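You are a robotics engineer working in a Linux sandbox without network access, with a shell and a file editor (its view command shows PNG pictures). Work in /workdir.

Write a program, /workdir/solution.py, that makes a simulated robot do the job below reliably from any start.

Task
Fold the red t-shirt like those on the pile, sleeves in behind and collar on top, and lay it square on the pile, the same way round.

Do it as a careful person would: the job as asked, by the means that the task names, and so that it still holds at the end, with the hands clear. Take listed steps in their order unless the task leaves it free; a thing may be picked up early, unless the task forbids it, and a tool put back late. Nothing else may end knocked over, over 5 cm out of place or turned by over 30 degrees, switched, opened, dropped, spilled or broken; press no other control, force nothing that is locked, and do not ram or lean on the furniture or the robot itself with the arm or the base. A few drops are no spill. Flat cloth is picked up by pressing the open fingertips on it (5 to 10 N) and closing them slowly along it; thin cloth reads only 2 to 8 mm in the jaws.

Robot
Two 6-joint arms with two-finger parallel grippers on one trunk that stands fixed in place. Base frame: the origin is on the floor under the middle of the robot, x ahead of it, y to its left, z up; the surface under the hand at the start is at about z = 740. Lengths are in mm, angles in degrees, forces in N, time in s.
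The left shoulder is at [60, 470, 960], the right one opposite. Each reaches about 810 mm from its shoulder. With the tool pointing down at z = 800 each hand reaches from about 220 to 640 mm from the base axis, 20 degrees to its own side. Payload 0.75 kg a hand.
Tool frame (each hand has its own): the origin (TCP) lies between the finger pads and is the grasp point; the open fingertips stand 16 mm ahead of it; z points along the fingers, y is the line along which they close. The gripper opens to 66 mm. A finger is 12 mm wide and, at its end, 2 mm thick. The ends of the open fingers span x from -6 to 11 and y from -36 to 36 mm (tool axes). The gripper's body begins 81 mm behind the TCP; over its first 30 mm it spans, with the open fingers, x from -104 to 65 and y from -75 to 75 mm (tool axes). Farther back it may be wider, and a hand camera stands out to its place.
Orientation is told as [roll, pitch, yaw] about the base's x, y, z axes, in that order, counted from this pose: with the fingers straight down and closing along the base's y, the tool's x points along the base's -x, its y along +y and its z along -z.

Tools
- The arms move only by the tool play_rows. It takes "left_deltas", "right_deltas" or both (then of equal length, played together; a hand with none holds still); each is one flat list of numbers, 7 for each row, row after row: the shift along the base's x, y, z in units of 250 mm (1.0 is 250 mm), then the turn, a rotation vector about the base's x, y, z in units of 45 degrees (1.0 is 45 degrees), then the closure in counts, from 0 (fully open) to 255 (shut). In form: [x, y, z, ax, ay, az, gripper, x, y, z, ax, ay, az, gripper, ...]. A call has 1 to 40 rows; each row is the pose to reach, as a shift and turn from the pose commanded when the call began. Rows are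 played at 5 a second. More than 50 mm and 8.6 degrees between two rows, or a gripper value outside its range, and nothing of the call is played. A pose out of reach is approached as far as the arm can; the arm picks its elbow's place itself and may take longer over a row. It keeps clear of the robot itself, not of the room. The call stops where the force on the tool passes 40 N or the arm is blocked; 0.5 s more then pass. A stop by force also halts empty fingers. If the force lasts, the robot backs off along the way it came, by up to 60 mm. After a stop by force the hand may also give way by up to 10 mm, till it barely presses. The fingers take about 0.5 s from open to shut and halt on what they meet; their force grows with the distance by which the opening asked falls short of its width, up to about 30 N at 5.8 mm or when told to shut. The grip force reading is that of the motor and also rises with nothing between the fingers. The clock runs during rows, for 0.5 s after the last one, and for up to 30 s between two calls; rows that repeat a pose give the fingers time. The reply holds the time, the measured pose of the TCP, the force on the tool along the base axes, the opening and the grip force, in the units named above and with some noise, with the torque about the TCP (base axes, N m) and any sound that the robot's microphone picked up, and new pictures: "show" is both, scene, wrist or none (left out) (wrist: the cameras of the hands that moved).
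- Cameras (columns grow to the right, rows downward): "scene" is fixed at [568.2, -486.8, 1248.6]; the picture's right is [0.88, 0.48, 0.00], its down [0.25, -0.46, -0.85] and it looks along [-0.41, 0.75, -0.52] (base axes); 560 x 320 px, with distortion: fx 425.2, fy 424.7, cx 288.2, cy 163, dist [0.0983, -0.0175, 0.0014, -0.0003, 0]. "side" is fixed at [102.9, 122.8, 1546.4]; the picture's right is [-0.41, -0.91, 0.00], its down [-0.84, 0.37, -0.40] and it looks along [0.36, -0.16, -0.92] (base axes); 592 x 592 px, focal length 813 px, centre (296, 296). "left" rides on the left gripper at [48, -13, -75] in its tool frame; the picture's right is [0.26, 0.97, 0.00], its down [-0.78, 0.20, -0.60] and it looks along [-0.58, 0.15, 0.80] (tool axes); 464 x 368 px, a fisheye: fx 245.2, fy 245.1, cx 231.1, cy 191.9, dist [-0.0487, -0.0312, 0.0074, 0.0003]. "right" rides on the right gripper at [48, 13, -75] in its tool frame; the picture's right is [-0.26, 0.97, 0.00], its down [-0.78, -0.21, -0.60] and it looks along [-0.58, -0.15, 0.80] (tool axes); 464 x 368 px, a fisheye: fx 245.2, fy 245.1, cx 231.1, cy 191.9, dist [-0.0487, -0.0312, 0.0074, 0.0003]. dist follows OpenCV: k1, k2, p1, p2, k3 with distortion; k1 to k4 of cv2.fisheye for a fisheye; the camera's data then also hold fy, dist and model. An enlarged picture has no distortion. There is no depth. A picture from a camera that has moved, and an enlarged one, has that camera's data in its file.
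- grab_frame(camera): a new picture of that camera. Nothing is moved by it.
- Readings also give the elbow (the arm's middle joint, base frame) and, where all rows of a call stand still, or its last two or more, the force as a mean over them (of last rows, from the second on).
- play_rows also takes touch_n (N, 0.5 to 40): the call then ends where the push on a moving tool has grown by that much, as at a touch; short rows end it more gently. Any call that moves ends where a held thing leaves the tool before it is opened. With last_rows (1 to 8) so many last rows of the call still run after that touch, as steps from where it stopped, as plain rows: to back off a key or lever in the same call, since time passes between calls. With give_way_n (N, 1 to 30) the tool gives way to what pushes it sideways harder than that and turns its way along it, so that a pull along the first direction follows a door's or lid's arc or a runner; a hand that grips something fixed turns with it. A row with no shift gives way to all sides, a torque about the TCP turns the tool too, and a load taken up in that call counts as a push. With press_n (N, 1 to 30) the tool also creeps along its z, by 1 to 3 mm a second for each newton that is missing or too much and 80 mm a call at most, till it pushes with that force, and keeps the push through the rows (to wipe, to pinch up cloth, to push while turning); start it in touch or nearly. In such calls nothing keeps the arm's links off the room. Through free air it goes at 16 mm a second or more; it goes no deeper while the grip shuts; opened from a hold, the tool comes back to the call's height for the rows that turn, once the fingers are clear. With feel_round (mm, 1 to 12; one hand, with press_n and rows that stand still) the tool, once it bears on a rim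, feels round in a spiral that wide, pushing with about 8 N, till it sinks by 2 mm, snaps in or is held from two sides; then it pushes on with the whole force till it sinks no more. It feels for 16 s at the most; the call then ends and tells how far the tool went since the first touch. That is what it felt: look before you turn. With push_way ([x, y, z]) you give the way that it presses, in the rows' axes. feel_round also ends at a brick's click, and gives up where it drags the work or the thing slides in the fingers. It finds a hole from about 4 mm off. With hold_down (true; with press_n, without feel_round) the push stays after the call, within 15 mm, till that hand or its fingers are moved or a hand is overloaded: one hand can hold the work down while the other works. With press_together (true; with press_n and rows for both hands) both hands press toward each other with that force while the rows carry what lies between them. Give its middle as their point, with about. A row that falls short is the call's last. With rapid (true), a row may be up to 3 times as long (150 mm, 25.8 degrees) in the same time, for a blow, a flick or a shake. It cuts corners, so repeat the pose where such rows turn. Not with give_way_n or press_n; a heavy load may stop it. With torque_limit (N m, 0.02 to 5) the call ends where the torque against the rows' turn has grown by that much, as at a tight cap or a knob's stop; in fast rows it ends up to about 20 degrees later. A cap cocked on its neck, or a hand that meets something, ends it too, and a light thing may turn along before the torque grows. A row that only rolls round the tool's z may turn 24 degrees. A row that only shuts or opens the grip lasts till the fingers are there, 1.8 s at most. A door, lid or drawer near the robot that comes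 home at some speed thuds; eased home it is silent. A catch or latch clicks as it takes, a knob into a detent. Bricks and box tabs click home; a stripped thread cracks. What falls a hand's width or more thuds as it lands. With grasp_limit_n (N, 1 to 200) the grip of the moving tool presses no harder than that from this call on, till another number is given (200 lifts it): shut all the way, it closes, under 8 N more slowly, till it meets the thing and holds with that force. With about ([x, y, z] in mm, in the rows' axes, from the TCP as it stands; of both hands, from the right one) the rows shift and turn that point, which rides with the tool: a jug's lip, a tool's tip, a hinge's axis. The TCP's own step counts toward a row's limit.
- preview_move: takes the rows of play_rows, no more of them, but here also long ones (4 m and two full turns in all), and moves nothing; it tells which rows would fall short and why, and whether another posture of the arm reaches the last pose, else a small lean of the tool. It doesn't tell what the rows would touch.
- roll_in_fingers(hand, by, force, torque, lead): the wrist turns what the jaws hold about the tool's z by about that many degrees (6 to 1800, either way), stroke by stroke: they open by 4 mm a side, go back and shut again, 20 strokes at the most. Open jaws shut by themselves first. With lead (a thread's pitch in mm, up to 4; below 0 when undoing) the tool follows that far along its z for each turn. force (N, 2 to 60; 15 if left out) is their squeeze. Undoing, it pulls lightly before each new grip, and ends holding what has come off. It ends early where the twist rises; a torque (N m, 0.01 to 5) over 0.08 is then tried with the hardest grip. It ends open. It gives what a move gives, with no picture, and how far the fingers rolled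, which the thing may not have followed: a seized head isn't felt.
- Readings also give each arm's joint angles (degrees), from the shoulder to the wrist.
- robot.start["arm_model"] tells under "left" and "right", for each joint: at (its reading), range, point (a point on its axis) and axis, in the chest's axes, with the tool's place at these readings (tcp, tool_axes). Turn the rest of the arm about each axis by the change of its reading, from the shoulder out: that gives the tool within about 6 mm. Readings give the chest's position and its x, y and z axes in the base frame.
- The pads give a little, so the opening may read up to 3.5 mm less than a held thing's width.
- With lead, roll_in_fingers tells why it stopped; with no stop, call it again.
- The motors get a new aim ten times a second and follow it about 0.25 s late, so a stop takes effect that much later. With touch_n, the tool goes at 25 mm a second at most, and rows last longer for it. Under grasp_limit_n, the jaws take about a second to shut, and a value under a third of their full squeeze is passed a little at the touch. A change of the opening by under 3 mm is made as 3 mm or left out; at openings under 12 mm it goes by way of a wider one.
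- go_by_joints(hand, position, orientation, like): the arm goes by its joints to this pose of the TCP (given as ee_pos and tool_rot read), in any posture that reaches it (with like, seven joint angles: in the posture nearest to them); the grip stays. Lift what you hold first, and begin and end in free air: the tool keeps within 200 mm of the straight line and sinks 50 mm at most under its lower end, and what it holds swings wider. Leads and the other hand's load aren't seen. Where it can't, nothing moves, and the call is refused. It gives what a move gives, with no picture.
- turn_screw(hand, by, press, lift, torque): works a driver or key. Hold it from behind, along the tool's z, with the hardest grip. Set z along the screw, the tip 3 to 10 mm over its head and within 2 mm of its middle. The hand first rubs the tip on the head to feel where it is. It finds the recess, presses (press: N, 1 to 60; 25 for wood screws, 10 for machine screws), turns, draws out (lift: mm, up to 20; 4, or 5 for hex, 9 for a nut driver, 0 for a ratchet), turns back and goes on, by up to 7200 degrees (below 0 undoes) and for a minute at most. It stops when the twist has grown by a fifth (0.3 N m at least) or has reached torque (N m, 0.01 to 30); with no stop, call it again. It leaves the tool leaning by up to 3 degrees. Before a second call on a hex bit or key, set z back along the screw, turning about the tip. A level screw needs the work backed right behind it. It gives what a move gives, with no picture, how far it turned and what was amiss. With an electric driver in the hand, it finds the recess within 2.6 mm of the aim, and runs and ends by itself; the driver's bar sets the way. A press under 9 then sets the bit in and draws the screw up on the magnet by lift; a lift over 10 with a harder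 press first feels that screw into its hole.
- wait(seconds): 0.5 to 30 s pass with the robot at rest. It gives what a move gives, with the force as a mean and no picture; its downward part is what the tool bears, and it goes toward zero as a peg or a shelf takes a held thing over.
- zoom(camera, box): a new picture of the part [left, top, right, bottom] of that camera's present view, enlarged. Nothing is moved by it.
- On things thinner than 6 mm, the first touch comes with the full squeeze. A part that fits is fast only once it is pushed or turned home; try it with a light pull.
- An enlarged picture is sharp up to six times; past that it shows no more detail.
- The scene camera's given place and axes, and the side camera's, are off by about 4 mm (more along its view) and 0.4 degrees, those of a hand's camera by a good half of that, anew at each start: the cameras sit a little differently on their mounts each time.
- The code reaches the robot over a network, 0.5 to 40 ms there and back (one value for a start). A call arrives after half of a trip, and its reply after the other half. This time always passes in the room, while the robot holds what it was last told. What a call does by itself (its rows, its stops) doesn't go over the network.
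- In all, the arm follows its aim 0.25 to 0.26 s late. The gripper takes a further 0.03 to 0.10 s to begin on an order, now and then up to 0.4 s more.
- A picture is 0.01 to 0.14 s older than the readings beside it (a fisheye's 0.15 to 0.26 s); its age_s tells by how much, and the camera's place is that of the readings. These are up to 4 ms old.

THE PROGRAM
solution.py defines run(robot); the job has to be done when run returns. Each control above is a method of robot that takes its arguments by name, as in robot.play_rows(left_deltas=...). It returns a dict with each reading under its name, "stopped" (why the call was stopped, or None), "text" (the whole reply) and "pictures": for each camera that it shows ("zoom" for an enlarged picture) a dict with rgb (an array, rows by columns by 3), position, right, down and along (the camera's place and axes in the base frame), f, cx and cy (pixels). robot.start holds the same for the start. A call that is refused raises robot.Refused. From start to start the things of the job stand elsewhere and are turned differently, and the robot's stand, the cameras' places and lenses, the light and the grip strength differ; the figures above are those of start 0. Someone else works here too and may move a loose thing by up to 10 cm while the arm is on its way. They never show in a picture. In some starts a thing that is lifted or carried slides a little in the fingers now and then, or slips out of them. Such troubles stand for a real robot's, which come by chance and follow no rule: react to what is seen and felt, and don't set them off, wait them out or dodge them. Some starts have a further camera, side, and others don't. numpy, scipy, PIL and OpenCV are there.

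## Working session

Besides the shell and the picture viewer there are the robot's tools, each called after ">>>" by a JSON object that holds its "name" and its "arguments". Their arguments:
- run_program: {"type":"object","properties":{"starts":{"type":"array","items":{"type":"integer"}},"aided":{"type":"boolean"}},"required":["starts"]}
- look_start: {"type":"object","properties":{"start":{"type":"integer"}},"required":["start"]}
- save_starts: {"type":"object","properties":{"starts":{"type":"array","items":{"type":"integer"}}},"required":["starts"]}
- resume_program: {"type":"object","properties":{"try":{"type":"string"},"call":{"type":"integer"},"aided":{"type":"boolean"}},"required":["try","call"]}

Start 0 reads:
time_s: 0.0
left_ee_pos: [325.1, 138.1, 1040.7]
left_tool_rot: [0.8, 0.7, -0.2]
left_wrist_force: [0.5, 0.7, 0.5]
left_ft_torque: [0.01, -0.01, -0.01]
left_finger_gap: 66.0
left_finger_force: 0.1
left_joint angles: [51.4, 13.6, 0.0, 75.8, 0.0, 91.7, 51.1]
left_elbow: [139.9, 370.0, 1238.0]
right_ee_pos: [336.0, -106.7, 1030.0]
right_tool_rot: [-1.0, 0.8, 0.3]
right_wrist_force: [0.5, -0.3, -0.9]
right_ft_torque: [-0.04, -0.01, 0.01]
right_finger_gap: 66.0
right_finger_force: 0.0
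right_joint angles: [52.8, 20.5, 0.0, 67.7, 0.1, 93.1, 52.4]
right_elbow: [156.9, -342.0, 1219.9]
chest position: [0.0, 0.0, 960.0]
chest axes: [[1.0, 0.0, 0.0], [0.0, 1.0, 0.0], [0.0, 0.0, 1.0]]
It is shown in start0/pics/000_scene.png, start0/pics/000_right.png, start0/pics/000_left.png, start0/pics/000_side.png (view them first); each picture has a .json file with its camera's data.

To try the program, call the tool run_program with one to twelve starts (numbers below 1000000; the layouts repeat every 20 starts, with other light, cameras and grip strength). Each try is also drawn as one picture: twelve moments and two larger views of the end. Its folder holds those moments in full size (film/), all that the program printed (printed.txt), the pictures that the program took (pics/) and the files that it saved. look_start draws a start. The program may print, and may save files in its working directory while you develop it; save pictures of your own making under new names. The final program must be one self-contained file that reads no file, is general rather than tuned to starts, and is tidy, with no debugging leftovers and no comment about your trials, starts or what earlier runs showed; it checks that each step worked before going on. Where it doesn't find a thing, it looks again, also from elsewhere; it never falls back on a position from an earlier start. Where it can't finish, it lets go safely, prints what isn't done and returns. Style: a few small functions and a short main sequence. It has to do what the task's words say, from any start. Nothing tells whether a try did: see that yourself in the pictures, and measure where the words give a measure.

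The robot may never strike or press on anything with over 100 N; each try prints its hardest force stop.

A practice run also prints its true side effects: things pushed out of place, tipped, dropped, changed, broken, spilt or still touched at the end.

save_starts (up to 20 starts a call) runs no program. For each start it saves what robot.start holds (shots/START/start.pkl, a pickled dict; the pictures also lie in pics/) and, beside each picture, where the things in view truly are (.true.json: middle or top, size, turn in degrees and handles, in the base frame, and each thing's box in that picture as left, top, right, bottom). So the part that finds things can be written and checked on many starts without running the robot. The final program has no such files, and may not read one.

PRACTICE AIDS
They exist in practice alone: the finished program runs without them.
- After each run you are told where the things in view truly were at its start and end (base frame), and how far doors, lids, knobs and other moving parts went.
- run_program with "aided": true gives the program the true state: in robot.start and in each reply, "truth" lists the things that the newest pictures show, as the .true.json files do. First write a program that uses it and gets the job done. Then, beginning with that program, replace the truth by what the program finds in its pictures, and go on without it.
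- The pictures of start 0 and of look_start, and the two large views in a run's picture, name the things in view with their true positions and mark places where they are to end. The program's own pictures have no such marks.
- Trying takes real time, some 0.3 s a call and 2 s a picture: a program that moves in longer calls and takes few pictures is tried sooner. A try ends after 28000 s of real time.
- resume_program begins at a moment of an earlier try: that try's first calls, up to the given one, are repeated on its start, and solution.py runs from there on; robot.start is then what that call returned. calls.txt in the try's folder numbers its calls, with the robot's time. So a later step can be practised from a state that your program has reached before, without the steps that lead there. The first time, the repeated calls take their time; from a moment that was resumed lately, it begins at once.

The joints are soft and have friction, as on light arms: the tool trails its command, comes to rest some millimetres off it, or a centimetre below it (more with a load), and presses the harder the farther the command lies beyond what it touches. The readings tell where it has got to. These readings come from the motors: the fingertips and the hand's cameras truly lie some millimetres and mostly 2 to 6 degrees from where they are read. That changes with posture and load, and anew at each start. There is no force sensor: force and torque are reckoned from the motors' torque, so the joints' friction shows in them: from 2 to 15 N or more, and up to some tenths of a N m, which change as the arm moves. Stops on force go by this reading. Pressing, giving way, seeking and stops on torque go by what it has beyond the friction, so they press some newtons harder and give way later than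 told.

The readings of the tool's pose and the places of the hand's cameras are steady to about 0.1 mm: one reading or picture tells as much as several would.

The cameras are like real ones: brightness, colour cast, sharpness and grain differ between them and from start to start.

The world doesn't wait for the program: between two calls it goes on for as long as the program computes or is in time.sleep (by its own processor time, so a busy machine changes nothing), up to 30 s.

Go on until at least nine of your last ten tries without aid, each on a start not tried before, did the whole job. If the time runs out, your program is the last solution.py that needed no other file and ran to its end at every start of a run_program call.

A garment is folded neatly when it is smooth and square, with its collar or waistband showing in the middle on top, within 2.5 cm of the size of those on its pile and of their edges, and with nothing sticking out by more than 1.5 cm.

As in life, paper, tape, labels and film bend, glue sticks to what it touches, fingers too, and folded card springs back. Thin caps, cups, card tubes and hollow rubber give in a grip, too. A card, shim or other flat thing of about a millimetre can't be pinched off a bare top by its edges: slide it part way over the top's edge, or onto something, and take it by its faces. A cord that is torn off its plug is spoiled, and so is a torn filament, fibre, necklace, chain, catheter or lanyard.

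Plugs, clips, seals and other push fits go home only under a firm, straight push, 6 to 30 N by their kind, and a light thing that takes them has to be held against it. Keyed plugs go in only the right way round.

```bash
cd /workdir; ls -laR . | head -50; cat start0/pics/*.json; nproc; free -g; python3 -c "import cv2, scipy, numpy; print(cv2.__version__, scipy.__version__, numpy.__version__)"
```

```text
.:
total 16
drwxr-xr-x  4 agent agent 4096 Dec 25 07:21 .
drwxr-xr-x 22 root  root  4096 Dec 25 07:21 ..
drwxr-xr-x  2 agent agent 4096 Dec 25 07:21 pics
drwxr-xr-x  3 agent agent 4096 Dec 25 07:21 start0

./pics:
total 8
drwxr-xr-x 2 agent agent 4096 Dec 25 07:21 .
drwxr-xr-x 4 agent agent 4096 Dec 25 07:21 ..

./start0:
total 12
drwxr-xr-x 3 agent agent 4096 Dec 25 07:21 .
drwxr-xr-x 4 agent agent 4096 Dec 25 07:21 ..
drwxr-xr-x 2 agent agent 4096 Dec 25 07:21 pics

./start0/pics:
total 1216
drwxr-xr-x 2 agent agent   4096 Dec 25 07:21 .
drwxr-xr-x 3 agent agent   4096 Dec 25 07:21 ..
-rw-r--r-- 1 agent agent    271 Jan  1  1970 000_left.json
-rw-r--r-- 1 agent agent 204331 Jan  1  1970 000_left.png
-rw-r--r-- 1 agent agent    275 Jan  1  1970 000_right.json
-rw-r--r-- 1 agent agent 238003 Jan  1  1970 000_right.png
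-rw-r--r-- 1 agent agent    274 Jan  1  1970 000_scene.json
-rw-r--r-- 1 agent agent 192907 Jan  1  1970 000_scene.png
-rw-r--r-- 1 agent agent    196 Jan  1  1970 000_side.json
-rw-r--r-- 1 agent agent 573909 Jan  1  1970 000_side.png
{"position": [278.0, 126.3, 1116.5], "right": [-0.2524, 0.9674, 0.0188], "down": [0.7831, 0.1929, 0.5913], "along": [0.5684, 0.164, -0.8062], "f": 245.2, "cx": 231.1, "cy": 191.9, "fy": 245.1, "dist": [-0.0487, -0.0312, 0.0074, 0.0003], "model": "fisheye", "age_s": 0.25}{"position": [289.2, -92.8, 1105.6], "right": [0.2501, 0.9681, -0.0187], "down": [0.7846, -0.1913, 0.5899], "along": [0.5674, -0.1621, -0.8073], "f": 245.2, "cx": 231.1, "cy": 191.9, "fy": 245.1, "dist": [-0.0487, -0.0312, 0.0074, 0.0003], "model": "fisheye", "age_s": 0.173}{"position": [568.2, -486.8, 1248.6], "right": [0.8777, 0.4792, 0.0], "down": [0.249, -0.4561, -0.8544], "along": [-0.4094, 0.7499, -0.5196], "f": 425.2, "cx": 288.2, "cy": 163.0, "fy": 424.7, "dist": [0.0983, -0.0175, 0.0014, -0.0003, 0], "model": "radial", "age_s": 0.044}{"position": [102.9, 122.8, 1546.4], "right": [-0.4078, -0.9131, 0.0], "down": [-0.837, 0.3739, -0.3995], "along": [0.3647, -0.1629, -0.9167], "f": 813.3, "cx": 296.0, "cy": 296.0, "age_s": 0.047}2
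               total        used        free      shared  buff/cache   available
Mem:               3           0           3           0           0           3
Swap:              0           0           0
4.12.0 1.16.1 2.3.5
```

View /workdir/start0/pics/000_scene.png

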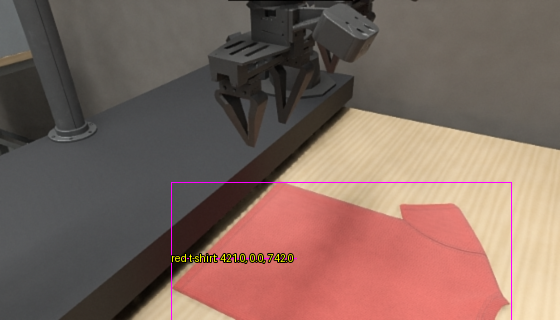

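View /workdir/start0/pics/000_side.png

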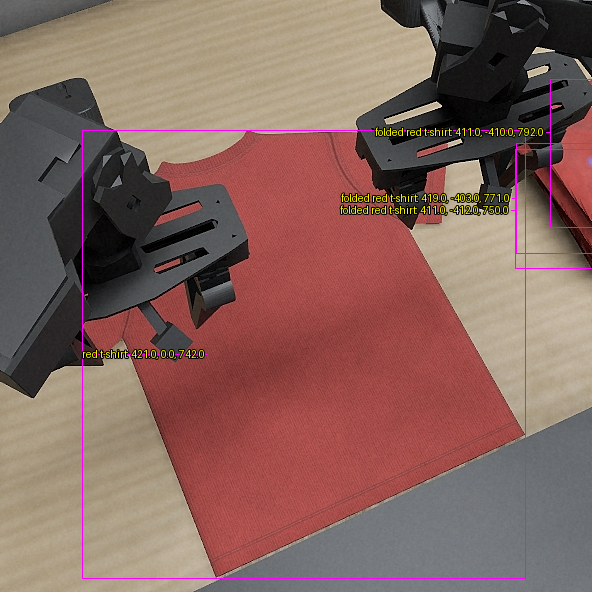

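View /workdir/start0/pics/000_left.png

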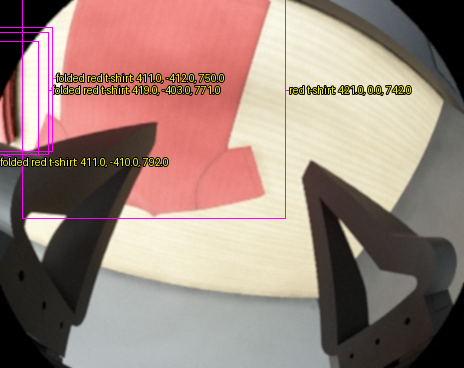

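View /workdir/start0/pics/000_right.png

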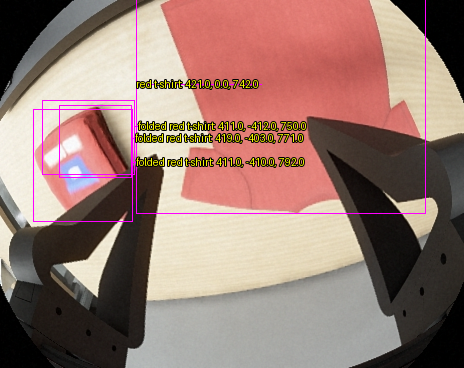

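>>> {"name": "save_starts", "arguments": {"starts": [0,1,2,3,4,5,6,7,8,9,10,11,12,13,14,15,16,17,18,19]}}

```text
shots/0: start.pkl, pics/000_scene.true.json, pics/000_right.true.json, pics/000_left.true.json, pics/000_side.true.json
shots/1: start.pkl, pics/000_scene.true.json, pics/000_right.true.json, pics/000_left.true.json, pics/000_side.true.json
shots/2: start.pkl, pics/000_scene.true.json, pics/000_right.true.json, pics/000_left.true.json, pics/000_side.true.json
shots/3: start.pkl, pics/000_scene.true.json, pics/000_right.true.json, pics/000_left.true.json, pics/000_side.true.json
shots/4: start.pkl, pics/000_scene.true.json, pics/000_right.true.json, pics/000_left.true.json, pics/000_side.true.json
shots/5: start.pkl, pics/000_scene.true.json, pics/000_right.true.json, pics/000_left.true.json, pics/000_side.true.json
shots/6: start.pkl, pics/000_scene.true.json, pics/000_right.true.json, pics/000_left.true.json, pics/000_side.true.json
shots/7: start.pkl, pics/000_scene.true.json, pics/000_right.true.json, pics/000_left.true.json, pics/000_side.true.json
shots/8: start.pkl, pics/000_scene.true.json, pics/000_right.true.json, pics/000_left.true.json, pics/000_side.true.json
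shots/9: start.pkl, pics/000_scene.true.json, pics/000_right.true.json, pics/000_left.true.json, pics/000_side.true.json
shots/10: start.pkl, pics/000_scene.true.json, pics/000_right.true.json, pics/000_left.true.json, pics/000_side.true.json
shots/11: start.pkl, pics/000_scene.true.json, pics/000_right.true.json, pics/000_left.true.json, pics/000_side.true.json
shots/12: start.pkl, pics/000_scene.true.json, pics/000_right.true.json, pics/000_left.true.json, pics/000_side.true.json
shots/13: start.pkl, pics/000_scene.true.json, pics/000_right.true.json, pics/000_left.true.json, pics/000_side.true.json
shots/14: start.pkl, pics/000_scene.true.json, pics/000_right.true.json, pics/000_left.true.json, pics/000_side.true.json
shots/15: start.pkl, pics/000_scene.true.json, pics/000_right.true.json, pics/000_left.true.json, pics/000_side.true.json
shots/16: start.pkl, pics/000_scene.true.json, pics/000_right.true.json, pics/000_left.true.json, pics/000_side.true.json
shots/17: start.pkl, pics/000_scene.true.json, pics/000_right.true.json, pics/000_left.true.json, pics/000_side.true.json
shots/18: start.pkl, pics/000_scene.true.json, pics/000_right.true.json, pics/000_left.true.json, pics/000_side.true.json
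shots/19: start.pkl, pics/000_scene.true.json, pics/000_right.true.json, pics/000_left.true.json, pics/000_side.true.json
```

```bash
cd /workdir; ls shots/0 shots/0/pics; cat shots/0/pics/000_right.true.json; echo; python3 -c "
import pickle, pprint, numpy as np
s=pickle.load(open('shots/0/start.pkl','rb'))
for k,v in s.items():
    if k=='pictures':
        for c,p in v.items(): print(c,{a:(b if a!='rgb' else b.shape) for a,b in p.items()})
    else: print(k, ':', v)
"
```

```text
shots/0:
pics
start.pkl

shots/0/pics:
000_left.json
000_left.png
000_left.true.json
000_right.json
000_right.png
000_right.true.json
000_scene.json
000_scene.png
000_scene.true.json
000_side.json
000_side.png
000_side.true.json
{"time_s": 0.0, "things": [{"name": "red t-shirt", "centre": [421.0, 0.0, 742.0], "corners": [[536.0, -252.0, 743.0], [536.0, 252.0, 743.0], [190.0, 166.0, 742.0], [190.0, -167.0, 742.0]], "top_z": 748.0, "own_corners": [[190.0, -167.0, 742.0], [190.0, 166.0, 742.0], [536.0, 252.0, 743.0], [536.0, -252.0, 743.0]], "lies_open": 1.0, "neck": [624.0, 0.0, 742.0], "box": [136, -43, 425, 213]}, {"name": "folded red t-shirt", "centre": [411.0, -410.0, 792.0], "size": [189.0, 229.0, 21.0], "yaw": -90.0, "tilt": 0, "foot_top_z": [782.0, 802.0], "box": [33, 109, 132, 221]}, {"name": "folded red t-shirt", "centre": [419.0, -403.0, 771.0], "size": [189.0, 229.0, 21.0], "yaw": -88.0, "tilt": 0, "foot_top_z": [758.0, 783.0], "box": [59, 105, 131, 177]}, {"name": "folded red t-shirt", "centre": [411.0, -412.0, 750.0], "size": [189.0, 229.0, 21.0], "yaw": -91.0, "tilt": 0, "foot_top_z": [738.0, 762.0], "box": [42, 100, 134, 174]}]}
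stopped : None
text : time_s: 0.0
left_ee_pos: [325.1, 138.1, 1040.7]
left_tool_rot: [0.8, 0.7, -0.2]
left_wrist_force: [0.5, 0.7, 0.5]
left_ft_torque: [0.01, -0.01, -0.01]
left_finger_gap: 66.0
left_finger_force: 0.1
left_joint angles: [51.4, 13.6, 0.0, 75.8, 0.0, 91.7, 51.1]
left_elbow: [139.9, 370.0, 1238.0]
right_ee_pos: [336.0, -106.7, 1030.0]
right_tool_rot: [-1.0, 0.8, 0.3]
right_wrist_force: [0.5, -0.3, -0.9]
right_ft_torque: [-0.04, -0.01, 0.01]
right_finger_gap: 66.0
right_finger_force: 0.0
right_joint angles: [52.8, 20.5, 0.0, 67.7, 0.1, 93.1, 52.4]
right_elbow: [156.9, -342.0, 1219.9]
chest position: [0.0, 0.0, 960.0]
chest axes: [[1.0, 0.0, 0.0], [0.0, 1.0, 0.0], [0.0, 0.0, 1.0]]
time_s : 0.0
left_ee_pos : [325.1, 138.1, 1040.7]
left_tool_rot : [0.8, 0.7, -0.2]
left_wrist_force : [0.5, 0.7, 0.5]
left_ft_torque : [0.01, -0.01, -0.01]
left_finger_gap : 66.0
left_finger_force : 0.1
left_joint angles : [51.4, 13.6, 0.0, 75.8, 0.0, 91.7, 51.1]
left_elbow : [139.9, 370.0, 1238.0]
right_ee_pos : [336.0, -106.7, 1030.0]
right_tool_rot : [-1.0, 0.8, 0.3]
right_wrist_force : [0.5, -0.3, -0.9]
right_ft_torque : [-0.04, -0.01, 0.01]
right_finger_gap : 66.0
right_finger_force : 0.0
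right_joint angles : [52.8, 20.5, 0.0, 67.7, 0.1, 93.1, 52.4]
right_elbow : [156.9, -342.0, 1219.9]
chest position : [0.0, 0.0, 960.0]
chest axes : [[1.0, 0.0, 0.0], [0.0, 1.0, 0.0], [0.0, 0.0, 1.0]]
scene {'position': array([ 568.2, -486.8, 1248.6]), 'right': array([0.8777, 0.4792, 0.    ]), 'down': array([ 0.249 , -0.4561, -0.8544]), 'along': array([-0.4094,  0.7499, -0.5196]), 'f': 425.2, 'cx': 288.2, 'cy': 163.0, 'fy': 424.7, 'dist': array([ 0.0983, -0.0175,  0.0014, -0.0003,  0.    ]), 'model': 'radial', 'age_s': 0.044, 'rgb': (320, 560, 3)}
right {'position': array([ 289.2,  -92.8, 1105.6]), 'right': array([ 0.2501,  0.9681, -0.0187]), 'down': array([ 0.7846, -0.1913,  0.5899]), 'along': array([ 0.5674, -0.1621, -0.8073]), 'f': 245.2, 'cx': 231.1, 'cy': 191.9, 'fy': 245.1, 'dist': array([-0.0487, -0.0312,  0.0074,  0.0003]), 'model': 'fisheye', 'age_s': 0.173, 'rgb': (368, 464, 3)}
left {'position': array([ 278. ,  126.3, 1116.5]), 'right': array([-0.2524,  0.9674,  0.0188]), 'down': array([0.7831, 0.1929, 0.5913]), 'along': array([ 0.5684,  0.164 , -0.8062]), 'f': 245.2, 'cx': 231.1, 'cy': 191.9, 'fy': 245.1, 'dist': array([-0.0487, -0.0312,  0.0074,  0.0003]), 'model': 'fisheye', 'age_s': 0.25, 'rgb': (368, 464, 3)}
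side {'position': array([ 102.9,  122.8, 1546.4]), 'right': array([-0.4078, -0.9131,  0.    ]), 'down': array([-0.837 ,  0.3739, -0.3995]), 'along': array([ 0.3647, -0.1629, -0.9167]), 'f': 813.3, 'cx': 296.0, 'cy': 296.0, 'age_s': 0.047, 'rgb': (592, 592, 3)}
arm_model : {'left': {'at': [51.36, 13.62, 0.0, 75.81, 0.04, 91.68, 51.09], 'range': [[-175.0, 175.0], [-104.0, 70.0], [0.0, 0.0], [2.0, 178.0], [-175.0, 175.0], [-105.0, 126.0], [-175.0, 175.0]], 'point': [[60.0, 470.0, -48.0], [60.0, 470.0, 0.0], [60.0, 470.0, 0.0], [140.3, 369.6, 277.5], [265.1, 213.4, 279.5], [327.6, 135.3, 280.5], [326.3, 136.8, 175.8]], 'axis': [[0.0, 0.0, -1.0], [0.7811, 0.6244, 0.0], [0.0, 0.0, 0.0], [0.7811, 0.6244, 0.0], [-0.6244, 0.781, -0.0099], [0.7811, 0.6244, -0.0006], [0.0126, -0.0147, 0.9998]], 'slides': [False, False, False, False, False, False, False], 'tcp': [325.1, 138.2, 80.8], 'tool_axes': [[-0.9999, 0.0038, 0.0118], [0.004, 0.9999, 0.0146], [-0.0118, 0.0147, -0.9998]]}, 'right': {'at': [52.77, 20.49, 0.0, 67.67, 0.05, 93.14, 52.4], 'range': [[-175.0, 175.0], [-104.0, 70.0], [0.0, 0.0], [2.0, 178.0], [-175.0, 175.0], [-105.0, 126.0], [-175.0, 175.0]], 'point': [[60.0, -470.0, -48.0], [60.0, -470.0, 0.0], [60.0, -470.0, 0.0], [157.3, -342.0, 260.2], [278.2, -182.8, 266.6], [338.7, -103.2, 269.7], [337.2, -105.1, 165.0]], 'axis': [[0.0, 0.0, 1.0], [-0.7962, 0.605, 0.0], [0.0, 0.0, 0.0], [-0.7962, 0.605, 0.0], [0.6047, 0.7958, 0.0319], [-0.7962, 0.605, 0.0009], [-0.0146, -0.0176, -0.9997]], 'slides': [False, False, False, False, False, False, False], 'tcp': [335.9, -106.7, 70.1], 'tool_axes': [[-0.9999, -0.0056, 0.0139], [-0.0059, 0.9998, -0.0175], [-0.0138, -0.0176, -0.9998]]}}
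```

```bash
cd /workdir; python3 -c "
import json,glob,pickle
for i in range(20):
    seen={}
    for f in glob.glob(f'shots/{i}/pics/*.true.json'):
        d=json.load(open(f))
        d=d if isinstance(d,list) else d.get('things',d)
        for t in d:
            t=dict(t); t.pop('box',None)
            seen[json.dumps(t)]=1
    s=pickle.load(open(f'shots/{i}/start.pkl','rb'))
    print(i, s['left_ee_pos'], s['right_ee_pos'], s['pictures']['scene']['position'],s['pictures']['side']['position'], s.get('chest position'))
    for k in seen: print('   ',k)
"
```

```text
0 [325.1, 138.1, 1040.7] [336.0, -106.7, 1030.0] [ 568.2 -486.8 1248.6] [ 102.9  122.8 1546.4] [0.0, 0.0, 960.0]
    {"name": "red t-shirt", "centre": [421.0, 0.0, 742.0], "corners": [[536.0, -252.0, 743.0], [536.0, 252.0, 743.0], [190.0, 166.0, 742.0], [190.0, -167.0, 742.0]], "top_z": 748.0, "own_corners": [[190.0, -167.0, 742.0], [190.0, 166.0, 742.0], [536.0, 252.0, 743.0], [536.0, -252.0, 743.0]], "lies_open": 1.0, "neck": [624.0, 0.0, 742.0]}
    {"name": "folded red t-shirt", "centre": [411.0, -410.0, 792.0], "size": [189.0, 229.0, 21.0], "yaw": -90.0, "tilt": 0, "foot_top_z": [782.0, 802.0]}
    {"name": "folded red t-shirt", "centre": [419.0, -403.0, 771.0], "size": [189.0, 229.0, 21.0], "yaw": -88.0, "tilt": 0, "foot_top_z": [758.0, 783.0]}
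    {"name": "folded red t-shirt", "centre": [411.0, -412.0, 750.0], "size": [189.0, 229.0, 21.0], "yaw": -91.0, "tilt": 0, "foot_top_z": [738.0, 762.0]}
1 [327.6, 132.7, 1020.5] [331.4, -122.0, 998.5] [ 809.    -5.  1329.2] [ 216.9   53.3 1575.9] [-0.1, 0.2, 960.0]
    {"name": "red t-shirt", "centre": [421.0, 0.0, 742.0], "corners": [[536.0, -253.0, 743.0], [536.0, 252.0, 743.0], [190.0, 166.0, 742.0], [189.0, -167.0, 742.0]], "top_z": 748.0, "own_corners": [[189.0, -167.0, 742.0], [190.0, 166.0, 742.0], [536.0, 252.0, 743.0], [536.0, -253.0, 743.0]], "lies_open": 1.0, "neck": [624.0, 0.0, 742.0]}
    {"name": "folded red t-shirt", "centre": [376.0, -444.0, 792.0], "size": [189.0, 229.0, 21.0], "yaw": -85.0, "tilt": 0, "foot_top_z": [782.0, 802.0]}
    {"name": "folded red t-shirt", "centre": [383.0, -434.0, 771.0], "size": [189.0, 229.0, 21.0], "yaw": -84.0, "tilt": 0, "foot_top_z": [758.0, 783.0]}
    {"name": "folded red t-shirt", "centre": [378.0, -443.0, 750.0], "size": [189.0, 229.0, 21.0], "yaw": -86.0, "tilt": 0, "foot_top_z": [738.0, 762.0]}
2 [367.1, 200.2, 1035.2] [320.4, -149.9, 1028.6] [ -18.1  345.  1415.5] [ 403.3  -88.9 1568. ] [-0.1, -0.1, 960.1]
    {"name": "red t-shirt", "centre": [421.0, 0.0, 742.0], "corners": [[536.0, -253.0, 743.0], [536.0, 252.0, 743.0], [190.0, 166.0, 742.0], [189.0, -167.0, 742.0]], "top_z": 748.0, "own_corners": [[189.0, -167.0, 742.0], [190.0, 166.0, 742.0], [536.0, 252.0, 743.0], [536.0, -253.0, 743.0]], "lies_open": 1.0, "neck": [624.0, 0.0, 742.0]}
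    {"name": "folded red t-shirt", "centre": [305.0, -353.0, 792.0], "size": [189.0, 229.0, 21.0], "yaw": -89.0, "tilt": 0, "foot_top_z": [782.0, 802.0]}
    {"name": "folded red t-shirt", "centre": [312.0, -346.0, 771.0], "size": [189.0, 229.0, 21.0], "yaw": -88.0, "tilt": 0, "foot_top_z": [758.0, 783.0]}
    {"name": "folded red t-shirt", "centre": [305.0, -354.0, 750.0], "size": [189.0, 229.0, 21.0], "yaw": -90.0, "tilt": 0, "foot_top_z": [738.0, 762.0]}
3 [328.2, 131.2, 984.4] [330.1, -124.0, 1010.8] [ -14.9  307.3 1424. ] [ 117.5  -59.1 1914.6] [-0.1, -0.1, 960.0]
    {"name": "red t-shirt", "centre": [421.0, 0.0, 742.0], "corners": [[536.0, -253.0, 743.0], [536.0, 252.0, 743.0], [190.0, 166.0, 742.0], [189.0, -167.0, 742.0]], "top_z": 748.0, "own_corners": [[189.0, -167.0, 742.0], [190.0, 166.0, 742.0], [536.0, 252.0, 743.0], [536.0, -253.0, 743.0]], "lies_open": 1.0, "neck": [624.0, 0.0, 742.0]}
    {"name": "folded red t-shirt", "centre": [430.0, -405.0, 792.0], "size": [189.0, 229.0, 21.0], "yaw": -87.0, "tilt": 0, "foot_top_z": [782.0, 802.0]}
    {"name": "folded red t-shirt", "centre": [437.0, -397.0, 771.0], "size": [189.0, 229.0, 21.0], "yaw": -85.0, "tilt": 0, "foot_top_z": [758.0, 783.0]}
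    {"name": "folded red t-shirt", "centre": [432.0, -405.0, 750.0], "size": [189.0, 229.0, 21.0], "yaw": -88.0, "tilt": 0, "foot_top_z": [738.0, 762.0]}
4 [327.4, 133.8, 1027.3] [368.6, -197.1, 1037.4] [ 816.2  -65.2 1329.3] [  58.1   64.7 1907.1] [0.0, 0.0, 960.0]
    {"name": "red t-shirt", "centre": [421.0, 0.0, 742.0], "corners": [[536.0, -253.0, 743.0], [536.0, 252.0, 743.0], [190.0, 166.0, 742.0], [189.0, -167.0, 742.0]], "top_z": 748.0, "own_corners": [[189.0, -167.0, 742.0], [190.0, 166.0, 742.0], [536.0, 252.0, 743.0], [536.0, -253.0, 743.0]], "lies_open": 1.0, "neck": [624.0, 0.0, 742.0]}
    {"name": "folded red t-shirt", "centre": [390.0, -422.0, 792.0], "size": [189.0, 229.0, 21.0], "yaw": -117.0, "tilt": 0, "foot_top_z": [782.0, 802.0]}
    {"name": "folded red t-shirt", "centre": [395.0, -416.0, 771.0], "size": [189.0, 229.0, 21.0], "yaw": -116.0, "tilt": 0, "foot_top_z": [758.0, 783.0]}
    {"name": "folded red t-shirt", "centre": [387.0, -419.0, 750.0], "size": [189.0, 229.0, 21.0], "yaw": -119.0, "tilt": 0, "foot_top_z": [738.0, 762.0]}
5 [334.8, 114.0, 1022.7] [328.6, -128.8, 1009.3] [ 754.8  -33.  1385.2] [ 143.  -149.1 1549.3] [0.0, 0.2, 960.2]
    {"name": "red t-shirt", "centre": [421.0, 0.0, 742.0], "corners": [[536.0, -253.0, 743.0], [536.0, 252.0, 743.0], [190.0, 166.0, 742.0], [189.0, -167.0, 742.0]], "top_z": 748.0, "own_corners": [[189.0, -167.0, 742.0], [190.0, 166.0, 742.0], [536.0, 252.0, 743.0], [536.0, -253.0, 743.0]], "lies_open": 1.0, "neck": [624.0, 0.0, 742.0]}
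    {"name": "folded red t-shirt", "centre": [390.0, -401.0, 792.0], "size": [189.0, 229.0, 21.0], "yaw": -98.0, "tilt": 0, "foot_top_z": [782.0, 802.0]}
    {"name": "folded red t-shirt", "centre": [396.0, -402.0, 771.0], "size": [189.0, 229.0, 21.0], "yaw": -97.0, "tilt": 0, "foot_top_z": [758.0, 783.0]}
    {"name": "folded red t-shirt", "centre": [389.0, -409.0, 750.0], "size": [189.0, 229.0, 21.0], "yaw": -99.0, "tilt": 0, "foot_top_z": [738.0, 762.0]}
6 [380.5, 172.6, 978.6] [319.1, -150.9, 1031.1] [ 608.8  273.4 1435.7] [  25.5  -15.7 1526.5] [0.1, 0.0, 959.9]
    {"name": "red t-shirt", "centre": [421.0, 0.0, 742.0], "corners": [[536.0, -253.0, 743.0], [536.0, 252.0, 743.0], [190.0, 166.0, 742.0], [189.0, -167.0, 742.0]], "top_z": 748.0, "own_corners": [[189.0, -167.0, 742.0], [190.0, 166.0, 742.0], [536.0, 252.0, 743.0], [536.0, -253.0, 743.0]], "lies_open": 1.0, "neck": [624.0, 0.0, 742.0]}
    {"name": "folded red t-shirt", "centre": [348.0, -373.0, 792.0], "size": [189.0, 229.0, 21.0], "yaw": -96.0, "tilt": 0, "foot_top_z": [782.0, 802.0]}
    {"name": "folded red t-shirt", "centre": [353.0, -372.0, 771.0], "size": [189.0, 229.0, 21.0], "yaw": -95.0, "tilt": 0, "foot_top_z": [758.0, 783.0]}
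    {"name": "folded red t-shirt", "centre": [347.0, -380.0, 750.0], "size": [189.0, 229.0, 21.0], "yaw": -97.0, "tilt": 0, "foot_top_z": [738.0, 762.0]}
7 [314.5, 162.5, 1048.2] [368.8, -194.6, 1011.1] [ -73.  -443.2 1286.4] [ 151.2  150.3 1555. ] [0.0, 0.1, 960.1]
    {"name": "red t-shirt", "centre": [421.0, 0.0, 742.0], "corners": [[536.0, -253.0, 743.0], [536.0, 252.0, 743.0], [190.0, 166.0, 742.0], [189.0, -167.0, 742.0]], "top_z": 748.0, "own_corners": [[189.0, -167.0, 742.0], [190.0, 166.0, 742.0], [536.0, 252.0, 743.0], [536.0, -253.0, 743.0]], "lies_open": 1.0, "neck": [624.0, 0.0, 742.0]}
    {"name": "folded red t-shirt", "centre": [404.0, -438.0, 792.0], "size": [189.0, 229.0, 21.0], "yaw": -108.0, "tilt": 0, "foot_top_z": [782.0, 802.0]}
    {"name": "folded red t-shirt", "centre": [409.0, -438.0, 771.0], "size": [189.0, 229.0, 21.0], "yaw": -106.0, "tilt": 0, "foot_top_z": [758.0, 783.0]}
    {"name": "folded red t-shirt", "centre": [402.0, -440.0, 750.0], "size": [189.0, 229.0, 21.0], "yaw": -109.0, "tilt": 0, "foot_top_z": [738.0, 762.0]}
8 [332.6, 119.3, 1021.3] [316.1, -157.6, 1044.5] [ 849.7  -49.2 1271.3] [ 197.   -30.  1575.3] [-0.1, 0.1, 960.0]
    {"name": "red t-shirt", "centre": [421.0, 0.0, 742.0], "corners": [[536.0, -253.0, 743.0], [536.0, 252.0, 743.0], [190.0, 166.0, 742.0], [189.0, -167.0, 742.0]], "top_z": 748.0, "own_corners": [[189.0, -167.0, 742.0], [190.0, 166.0, 742.0], [536.0, 252.0, 743.0], [536.0, -253.0, 743.0]], "lies_open": 1.0, "neck": [624.0, 0.0, 742.0]}
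    {"name": "folded red t-shirt", "centre": [355.0, -356.0, 792.0], "size": [189.0, 229.0, 21.0], "yaw": -98.0, "tilt": 0, "foot_top_z": [782.0, 802.0]}
    {"name": "folded red t-shirt", "centre": [361.0, -358.0, 771.0], "size": [189.0, 229.0, 21.0], "yaw": -97.0, "tilt": 0, "foot_top_z": [758.0, 783.0]}
    {"name": "folded red t-shirt", "centre": [354.0, -365.0, 750.0], "size": [189.0, 229.0, 21.0], "yaw": -100.0, "tilt": 0, "foot_top_z": [738.0, 762.0]}
9 [331.1, 124.2, 1032.1] [273.6, -93.5, 1056.0] [1078.7  -74.3 1546.8] [ 354.6   29.6 1578.4] [-0.1, -0.1, 960.0]
    {"name": "red t-shirt", "centre": [421.0, 0.0, 742.0], "corners": [[536.0, -253.0, 743.0], [536.0, 252.0, 743.0], [190.0, 166.0, 742.0], [189.0, -167.0, 742.0]], "top_z": 748.0, "own_corners": [[189.0, -167.0, 742.0], [190.0, 166.0, 742.0], [536.0, 252.0, 743.0], [536.0, -253.0, 743.0]], "lies_open": 1.0, "neck": [624.0, 0.0, 742.0]}
    {"name": "folded red t-shirt", "centre": [342.0, -442.0, 792.0], "size": [189.0, 229.0, 21.0], "yaw": -74.0, "tilt": 0, "foot_top_z": [782.0, 802.0]}
    {"name": "folded red t-shirt", "centre": [347.0, -434.0, 771.0], "size": [189.0, 229.0, 21.0], "yaw": -73.0, "tilt": 0, "foot_top_z": [758.0, 783.0]}
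10 [326.0, 137.7, 991.4] [333.7, -113.4, 1049.8] [ 571.5  426.  1352. ] [ -57.6   81.3 1867.9] [-0.1, -0.1, 960.2]
    {"name": "red t-shirt", "centre": [421.0, 0.0, 742.0], "corners": [[536.0, -252.0, 743.0], [536.0, 252.0, 743.0], [190.0, 166.0, 742.0], [190.0, -167.0, 742.0]], "top_z": 748.0, "own_corners": [[190.0, -167.0, 742.0], [190.0, 166.0, 742.0], [536.0, 252.0, 743.0], [536.0, -252.0, 743.0]], "lies_open": 1.0, "neck": [624.0, 0.0, 742.0]}
    {"name": "folded red t-shirt", "centre": [383.0, -409.0, 792.0], "size": [189.0, 229.0, 21.0], "yaw": -120.0, "tilt": 0, "foot_top_z": [782.0, 802.0]}
    {"name": "folded red t-shirt", "centre": [388.0, -403.0, 771.0], "size": [189.0, 229.0, 21.0], "yaw": -118.0, "tilt": 0, "foot_top_z": [758.0, 783.0]}
    {"name": "folded red t-shirt", "centre": [380.0, -406.0, 750.0], "size": [189.0, 229.0, 21.0], "yaw": -121.0, "tilt": 0, "foot_top_z": [738.0, 762.0]}
11 [325.3, 138.5, 989.0] [335.1, -110.7, 1027.1] [ 813.8  162.8 1295.1] [  70.1   33.5 1544.2] [-0.0, 0.0, 960.0]
    {"name": "red t-shirt", "centre": [421.0, 0.0, 742.0], "corners": [[536.0, -252.0, 743.0], [536.0, 252.0, 743.0], [190.0, 166.0, 742.0], [190.0, -167.0, 742.0]], "top_z": 748.0, "own_corners": [[190.0, -167.0, 742.0], [190.0, 166.0, 742.0], [536.0, 252.0, 743.0], [536.0, -252.0, 743.0]], "lies_open": 1.0, "neck": [624.0, 0.0, 742.0]}
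    {"name": "folded red t-shirt", "centre": [404.0, -440.0, 792.0], "size": [189.0, 229.0, 21.0], "yaw": -63.0, "tilt": 0, "foot_top_z": [782.0, 802.0]}
    {"name": "folded red t-shirt", "centre": [406.0, -437.0, 771.0], "size": [189.0, 229.0, 21.0], "yaw": -62.0, "tilt": 0, "foot_top_z": [758.0, 783.0]}
    {"name": "folded red t-shirt", "centre": [405.0, -446.0, 750.0], "size": [189.0, 229.0, 21.0], "yaw": -64.0, "tilt": 0, "foot_top_z": [738.0, 762.0]}
12 [311.7, 168.2, 1071.1] [271.9, -96.0, 1061.6] [ 843.    38.1 1287.8] [ 112.3  173.4 1545.9] [0.1, 0.0, 960.1]
    {"name": "red t-shirt", "centre": [421.0, 0.0, 742.0], "corners": [[536.0, -252.0, 743.0], [536.0, 252.0, 743.0], [190.0, 166.0, 742.0], [190.0, -167.0, 742.0]], "top_z": 748.0, "own_corners": [[190.0, -167.0, 742.0], [190.0, 166.0, 742.0], [536.0, 252.0, 743.0], [536.0, -252.0, 743.0]], "lies_open": 1.0, "neck": [624.0, 0.0, 742.0]}
13 [330.3, 125.1, 1001.0] [326.5, -133.2, 1014.0] [ 850.7   98.2 1255.7] [  91.4  111.2 1541. ] [-0.2, -0.0, 960.0]
    {"name": "red t-shirt", "centre": [421.0, 0.0, 742.0], "corners": [[536.0, -253.0, 743.0], [536.0, 252.0, 743.0], [190.0, 166.0, 742.0], [189.0, -167.0, 742.0]], "top_z": 748.0, "own_corners": [[189.0, -167.0, 742.0], [190.0, 166.0, 742.0], [536.0, 252.0, 743.0], [536.0, -253.0, 743.0]], "lies_open": 1.0, "neck": [624.0, 0.0, 742.0]}
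    {"name": "folded red t-shirt", "centre": [386.0, -448.0, 792.0], "size": [189.0, 229.0, 21.0], "yaw": -65.0, "tilt": 0, "foot_top_z": [782.0, 802.0]}
    {"name": "folded red t-shirt", "centre": [389.0, -445.0, 771.0], "size": [189.0, 229.0, 21.0], "yaw": -64.0, "tilt": 0, "foot_top_z": [758.0, 783.0]}
    {"name": "folded red t-shirt", "centre": [387.0, -453.0, 750.0], "size": [189.0, 229.0, 21.0], "yaw": -66.0, "tilt": 0, "foot_top_z": [738.0, 762.0]}
14 [317.2, 157.2, 1022.4] [315.2, -159.6, 1068.9] [ 837.4 -183.4 1253.2] [  47.6   14.8 1541.3] [-0.1, 0.2, 960.0]
    {"name": "red t-shirt", "centre": [421.0, 0.0, 742.0], "corners": [[536.0, -253.0, 743.0], [536.0, 252.0, 743.0], [190.0, 166.0, 742.0], [189.0, -167.0, 742.0]], "top_z": 748.0, "own_corners": [[189.0, -167.0, 742.0], [190.0, 166.0, 742.0], [536.0, 252.0, 743.0], [536.0, -253.0, 743.0]], "lies_open": 1.0, "neck": [624.0, 0.0, 742.0]}
    {"name": "folded red t-shirt", "centre": [442.0, -400.0, 792.0], "size": [189.0, 229.0, 21.0], "yaw": -114.0, "tilt": 0, "foot_top_z": [782.0, 802.0]}
    {"name": "folded red t-shirt", "centre": [447.0, -396.0, 771.0], "size": [189.0, 229.0, 21.0], "yaw": -113.0, "tilt": 0, "foot_top_z": [758.0, 783.0]}
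    {"name": "folded red t-shirt", "centre": [439.0, -397.0, 750.0], "size": [189.0, 229.0, 21.0], "yaw": -115.0, "tilt": 0, "foot_top_z": [738.0, 762.0]}
15 [323.3, 143.9, 1053.4] [320.2, -149.1, 1040.8] [ 839.4  -65.2 1282.2] [ 331.2   92.9 1572.8] [-0.1, 0.0, 960.1]
    {"name": "red t-shirt", "centre": [421.0, 0.0, 742.0], "corners": [[536.0, -253.0, 743.0], [536.0, 252.0, 743.0], [190.0, 166.0, 742.0], [189.0, -167.0, 742.0]], "top_z": 748.0, "own_corners": [[189.0, -167.0, 742.0], [190.0, 166.0, 742.0], [536.0, 252.0, 743.0], [536.0, -253.0, 743.0]], "lies_open": 1.0, "neck": [624.0, 0.0, 742.0]}
    {"name": "folded red t-shirt", "centre": [449.0, -423.0, 792.0], "size": [189.0, 229.0, 21.0], "yaw": -95.0, "tilt": 0, "foot_top_z": [782.0, 802.0]}
    {"name": "folded red t-shirt", "centre": [455.0, -422.0, 771.0], "size": [189.0, 229.0, 21.0], "yaw": -94.0, "tilt": 0, "foot_top_z": [758.0, 783.0]}
    {"name": "folded red t-shirt", "centre": [449.0, -430.0, 750.0], "size": [189.0, 229.0, 21.0], "yaw": -97.0, "tilt": 0, "foot_top_z": [738.0, 762.0]}
16 [377.0, 180.2, 994.1] [328.1, -129.7, 1029.7] [ 837.6  -42.9 1278.6] [ 204.7   42.  1577.2] [-0.0, -0.0, 959.9]
    {"name": "red t-shirt", "centre": [421.0, 0.0, 742.0], "corners": [[536.0, -253.0, 743.0], [536.0, 252.0, 743.0], [190.0, 166.0, 742.0], [189.0, -167.0, 742.0]], "top_z": 748.0, "own_corners": [[189.0, -167.0, 742.0], [190.0, 166.0, 742.0], [536.0, 252.0, 743.0], [536.0, -253.0, 743.0]], "lies_open": 1.0, "neck": [624.0, 0.0, 742.0]}
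    {"name": "folded red t-shirt", "centre": [443.0, -385.0, 792.0], "size": [189.0, 229.0, 21.0], "yaw": -100.0, "tilt": 0, "foot_top_z": [782.0, 802.0]}
    {"name": "folded red t-shirt", "centre": [448.0, -388.0, 771.0], "size": [189.0, 229.0, 21.0], "yaw": -99.0, "tilt": 0, "foot_top_z": [758.0, 783.0]}
    {"name": "folded red t-shirt", "centre": [441.0, -393.0, 750.0], "size": [189.0, 229.0, 21.0], "yaw": -102.0, "tilt": 0, "foot_top_z": [738.0, 762.0]}
17 [391.1, 145.6, 975.8] [322.8, -144.2, 1023.8] [ 814.5  180.8 1280. ] [ 159.4   83.7 1563.1] [-0.1, 0.1, 960.0]
    {"name": "red t-shirt", "centre": [421.0, 0.0, 742.0], "corners": [[536.0, -253.0, 743.0], [536.0, 252.0, 743.0], [190.0, 166.0, 742.0], [189.0, -167.0, 742.0]], "top_z": 748.0, "own_corners": [[189.0, -167.0, 742.0], [190.0, 166.0, 742.0], [536.0, 252.0, 743.0], [536.0, -253.0, 743.0]], "lies_open": 1.0, "neck": [624.0, 0.0, 742.0]}
    {"name": "folded red t-shirt", "centre": [462.0, -462.0, 792.0], "size": [189.0, 229.0, 21.0], "yaw": -107.0, "tilt": 0, "foot_top_z": [782.0, 802.0]}
    {"name": "folded red t-shirt", "centre": [467.0, -461.0, 771.0], "size": [189.0, 229.0, 21.0], "yaw": -106.0, "tilt": 0, "foot_top_z": [758.0, 783.0]}
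    {"name": "folded red t-shirt", "centre": [460.0, -464.0, 750.0], "size": [189.0, 229.0, 21.0], "yaw": -109.0, "tilt": 0, "foot_top_z": [738.0, 762.0]}
18 [333.8, 115.8, 1015.6] [329.6, -125.3, 1000.0] [ 731.2 -113.2 1399.3] [  78.   122.1 1534.2] [0.0, -0.0, 960.0]
    {"name": "red t-shirt", "centre": [421.0, 0.0, 742.0], "corners": [[536.0, -253.0, 743.0], [536.0, 252.0, 743.0], [190.0, 166.0, 742.0], [189.0, -167.0, 742.0]], "top_z": 748.0, "own_corners": [[189.0, -167.0, 742.0], [190.0, 166.0, 742.0], [536.0, 252.0, 743.0], [536.0, -253.0, 743.0]], "lies_open": 1.0, "neck": [624.0, 0.0, 742.0]}
    {"name": "folded red t-shirt", "centre": [307.0, -377.0, 792.0], "size": [189.0, 229.0, 21.0], "yaw": -89.0, "tilt": 0, "foot_top_z": [782.0, 802.0]}
    {"name": "folded red t-shirt", "centre": [314.0, -371.0, 771.0], "size": [189.0, 229.0, 21.0], "yaw": -88.0, "tilt": 0, "foot_top_z": [758.0, 783.0]}
    {"name": "folded red t-shirt", "centre": [307.0, -379.0, 750.0], "size": [189.0, 229.0, 21.0], "yaw": -91.0, "tilt": 0, "foot_top_z": [738.0, 762.0]}
19 [371.9, 189.2, 992.3] [323.2, -142.2, 1052.2] [1058.7   41.2 1577.8] [ 153.8   28.9 1568.4] [0.2, 0.1, 959.9]
    {"name": "red t-shirt", "centre": [421.0, 0.0, 742.0], "corners": [[536.0, -253.0, 743.0], [536.0, 252.0, 743.0], [190.0, 166.0, 742.0], [189.0, -167.0, 742.0]], "top_z": 748.0, "own_corners": [[189.0, -167.0, 742.0], [190.0, 166.0, 742.0], [536.0, 252.0, 743.0], [536.0, -253.0, 743.0]], "lies_open": 1.0, "neck": [624.0, 0.0, 742.0]}
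    {"name": "folded red t-shirt", "centre": [374.0, -435.0, 792.0], "size": [189.0, 229.0, 21.0], "yaw": -108.0, "tilt": 0, "foot_top_z": [782.0, 802.0]}
    {"name": "folded red t-shirt", "centre": [379.0, -434.0, 771.0], "size": [189.0, 229.0, 21.0], "yaw": -107.0, "tilt": 0, "foot_top_z": [758.0, 783.0]}
    {"name": "folded red t-shirt", "centre": [372.0, -437.0, 750.0], "size": [189.0, 229.0, 21.0], "yaw": -110.0, "tilt": 0, "foot_top_z": [738.0, 762.0]}
```

```bash
cd /workdir; mkdir -p dev; cat > dev/montage.py <<'E'
import sys, numpy as np
from PIL import Image, ImageDraw
def montage(files, out, cols=4, w=None, labels=None):
    ims=[Image.open(f).convert('RGB') if isinstance(f,str) else Image.fromarray(f) for f in files]
    if w: ims=[i.resize((w,int(i.height*w/i.width)),Image.LANCZOS) for i in ims]
    W=max(i.width for i in ims);H=max(i.height for i in ims)
    rows=(len(ims)+cols-1)//cols
    M=Image.new('RGB',(W*cols,H*rows))
    for k,i in enumerate(ims):
        M.paste(i,((k%cols)*W,(k//cols)*H))
        lab=labels[k] if labels else (files[k][-28:] if isinstance(files[k],str) else str(k))
        ImageDraw.Draw(M).text(((k%cols)*W+3,(k//cols)*H+3),lab,fill=(255,255,0))
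    M.save(out)
if __name__=='__main__':
    montage(sys.argv[4:],sys.argv[1],int(sys.argv[2]),int(sys.argv[3]) or None)
E
python3 dev/montage.py dev/m1.png 5 380 $(for i in $(seq 0 19); do echo shots/$i/pics/000_side.png; done)
python3 dev/montage.py dev/m2.png 4 480 $(for i in $(seq 0 19); do echo shots/$i/pics/000_scene.png; done)
python3 dev/montage.py dev/m3.png 5 380 $(for i in $(seq 0 19); do echo shots/$i/pics/000_right.png; done)
```

```text
(no output)
```

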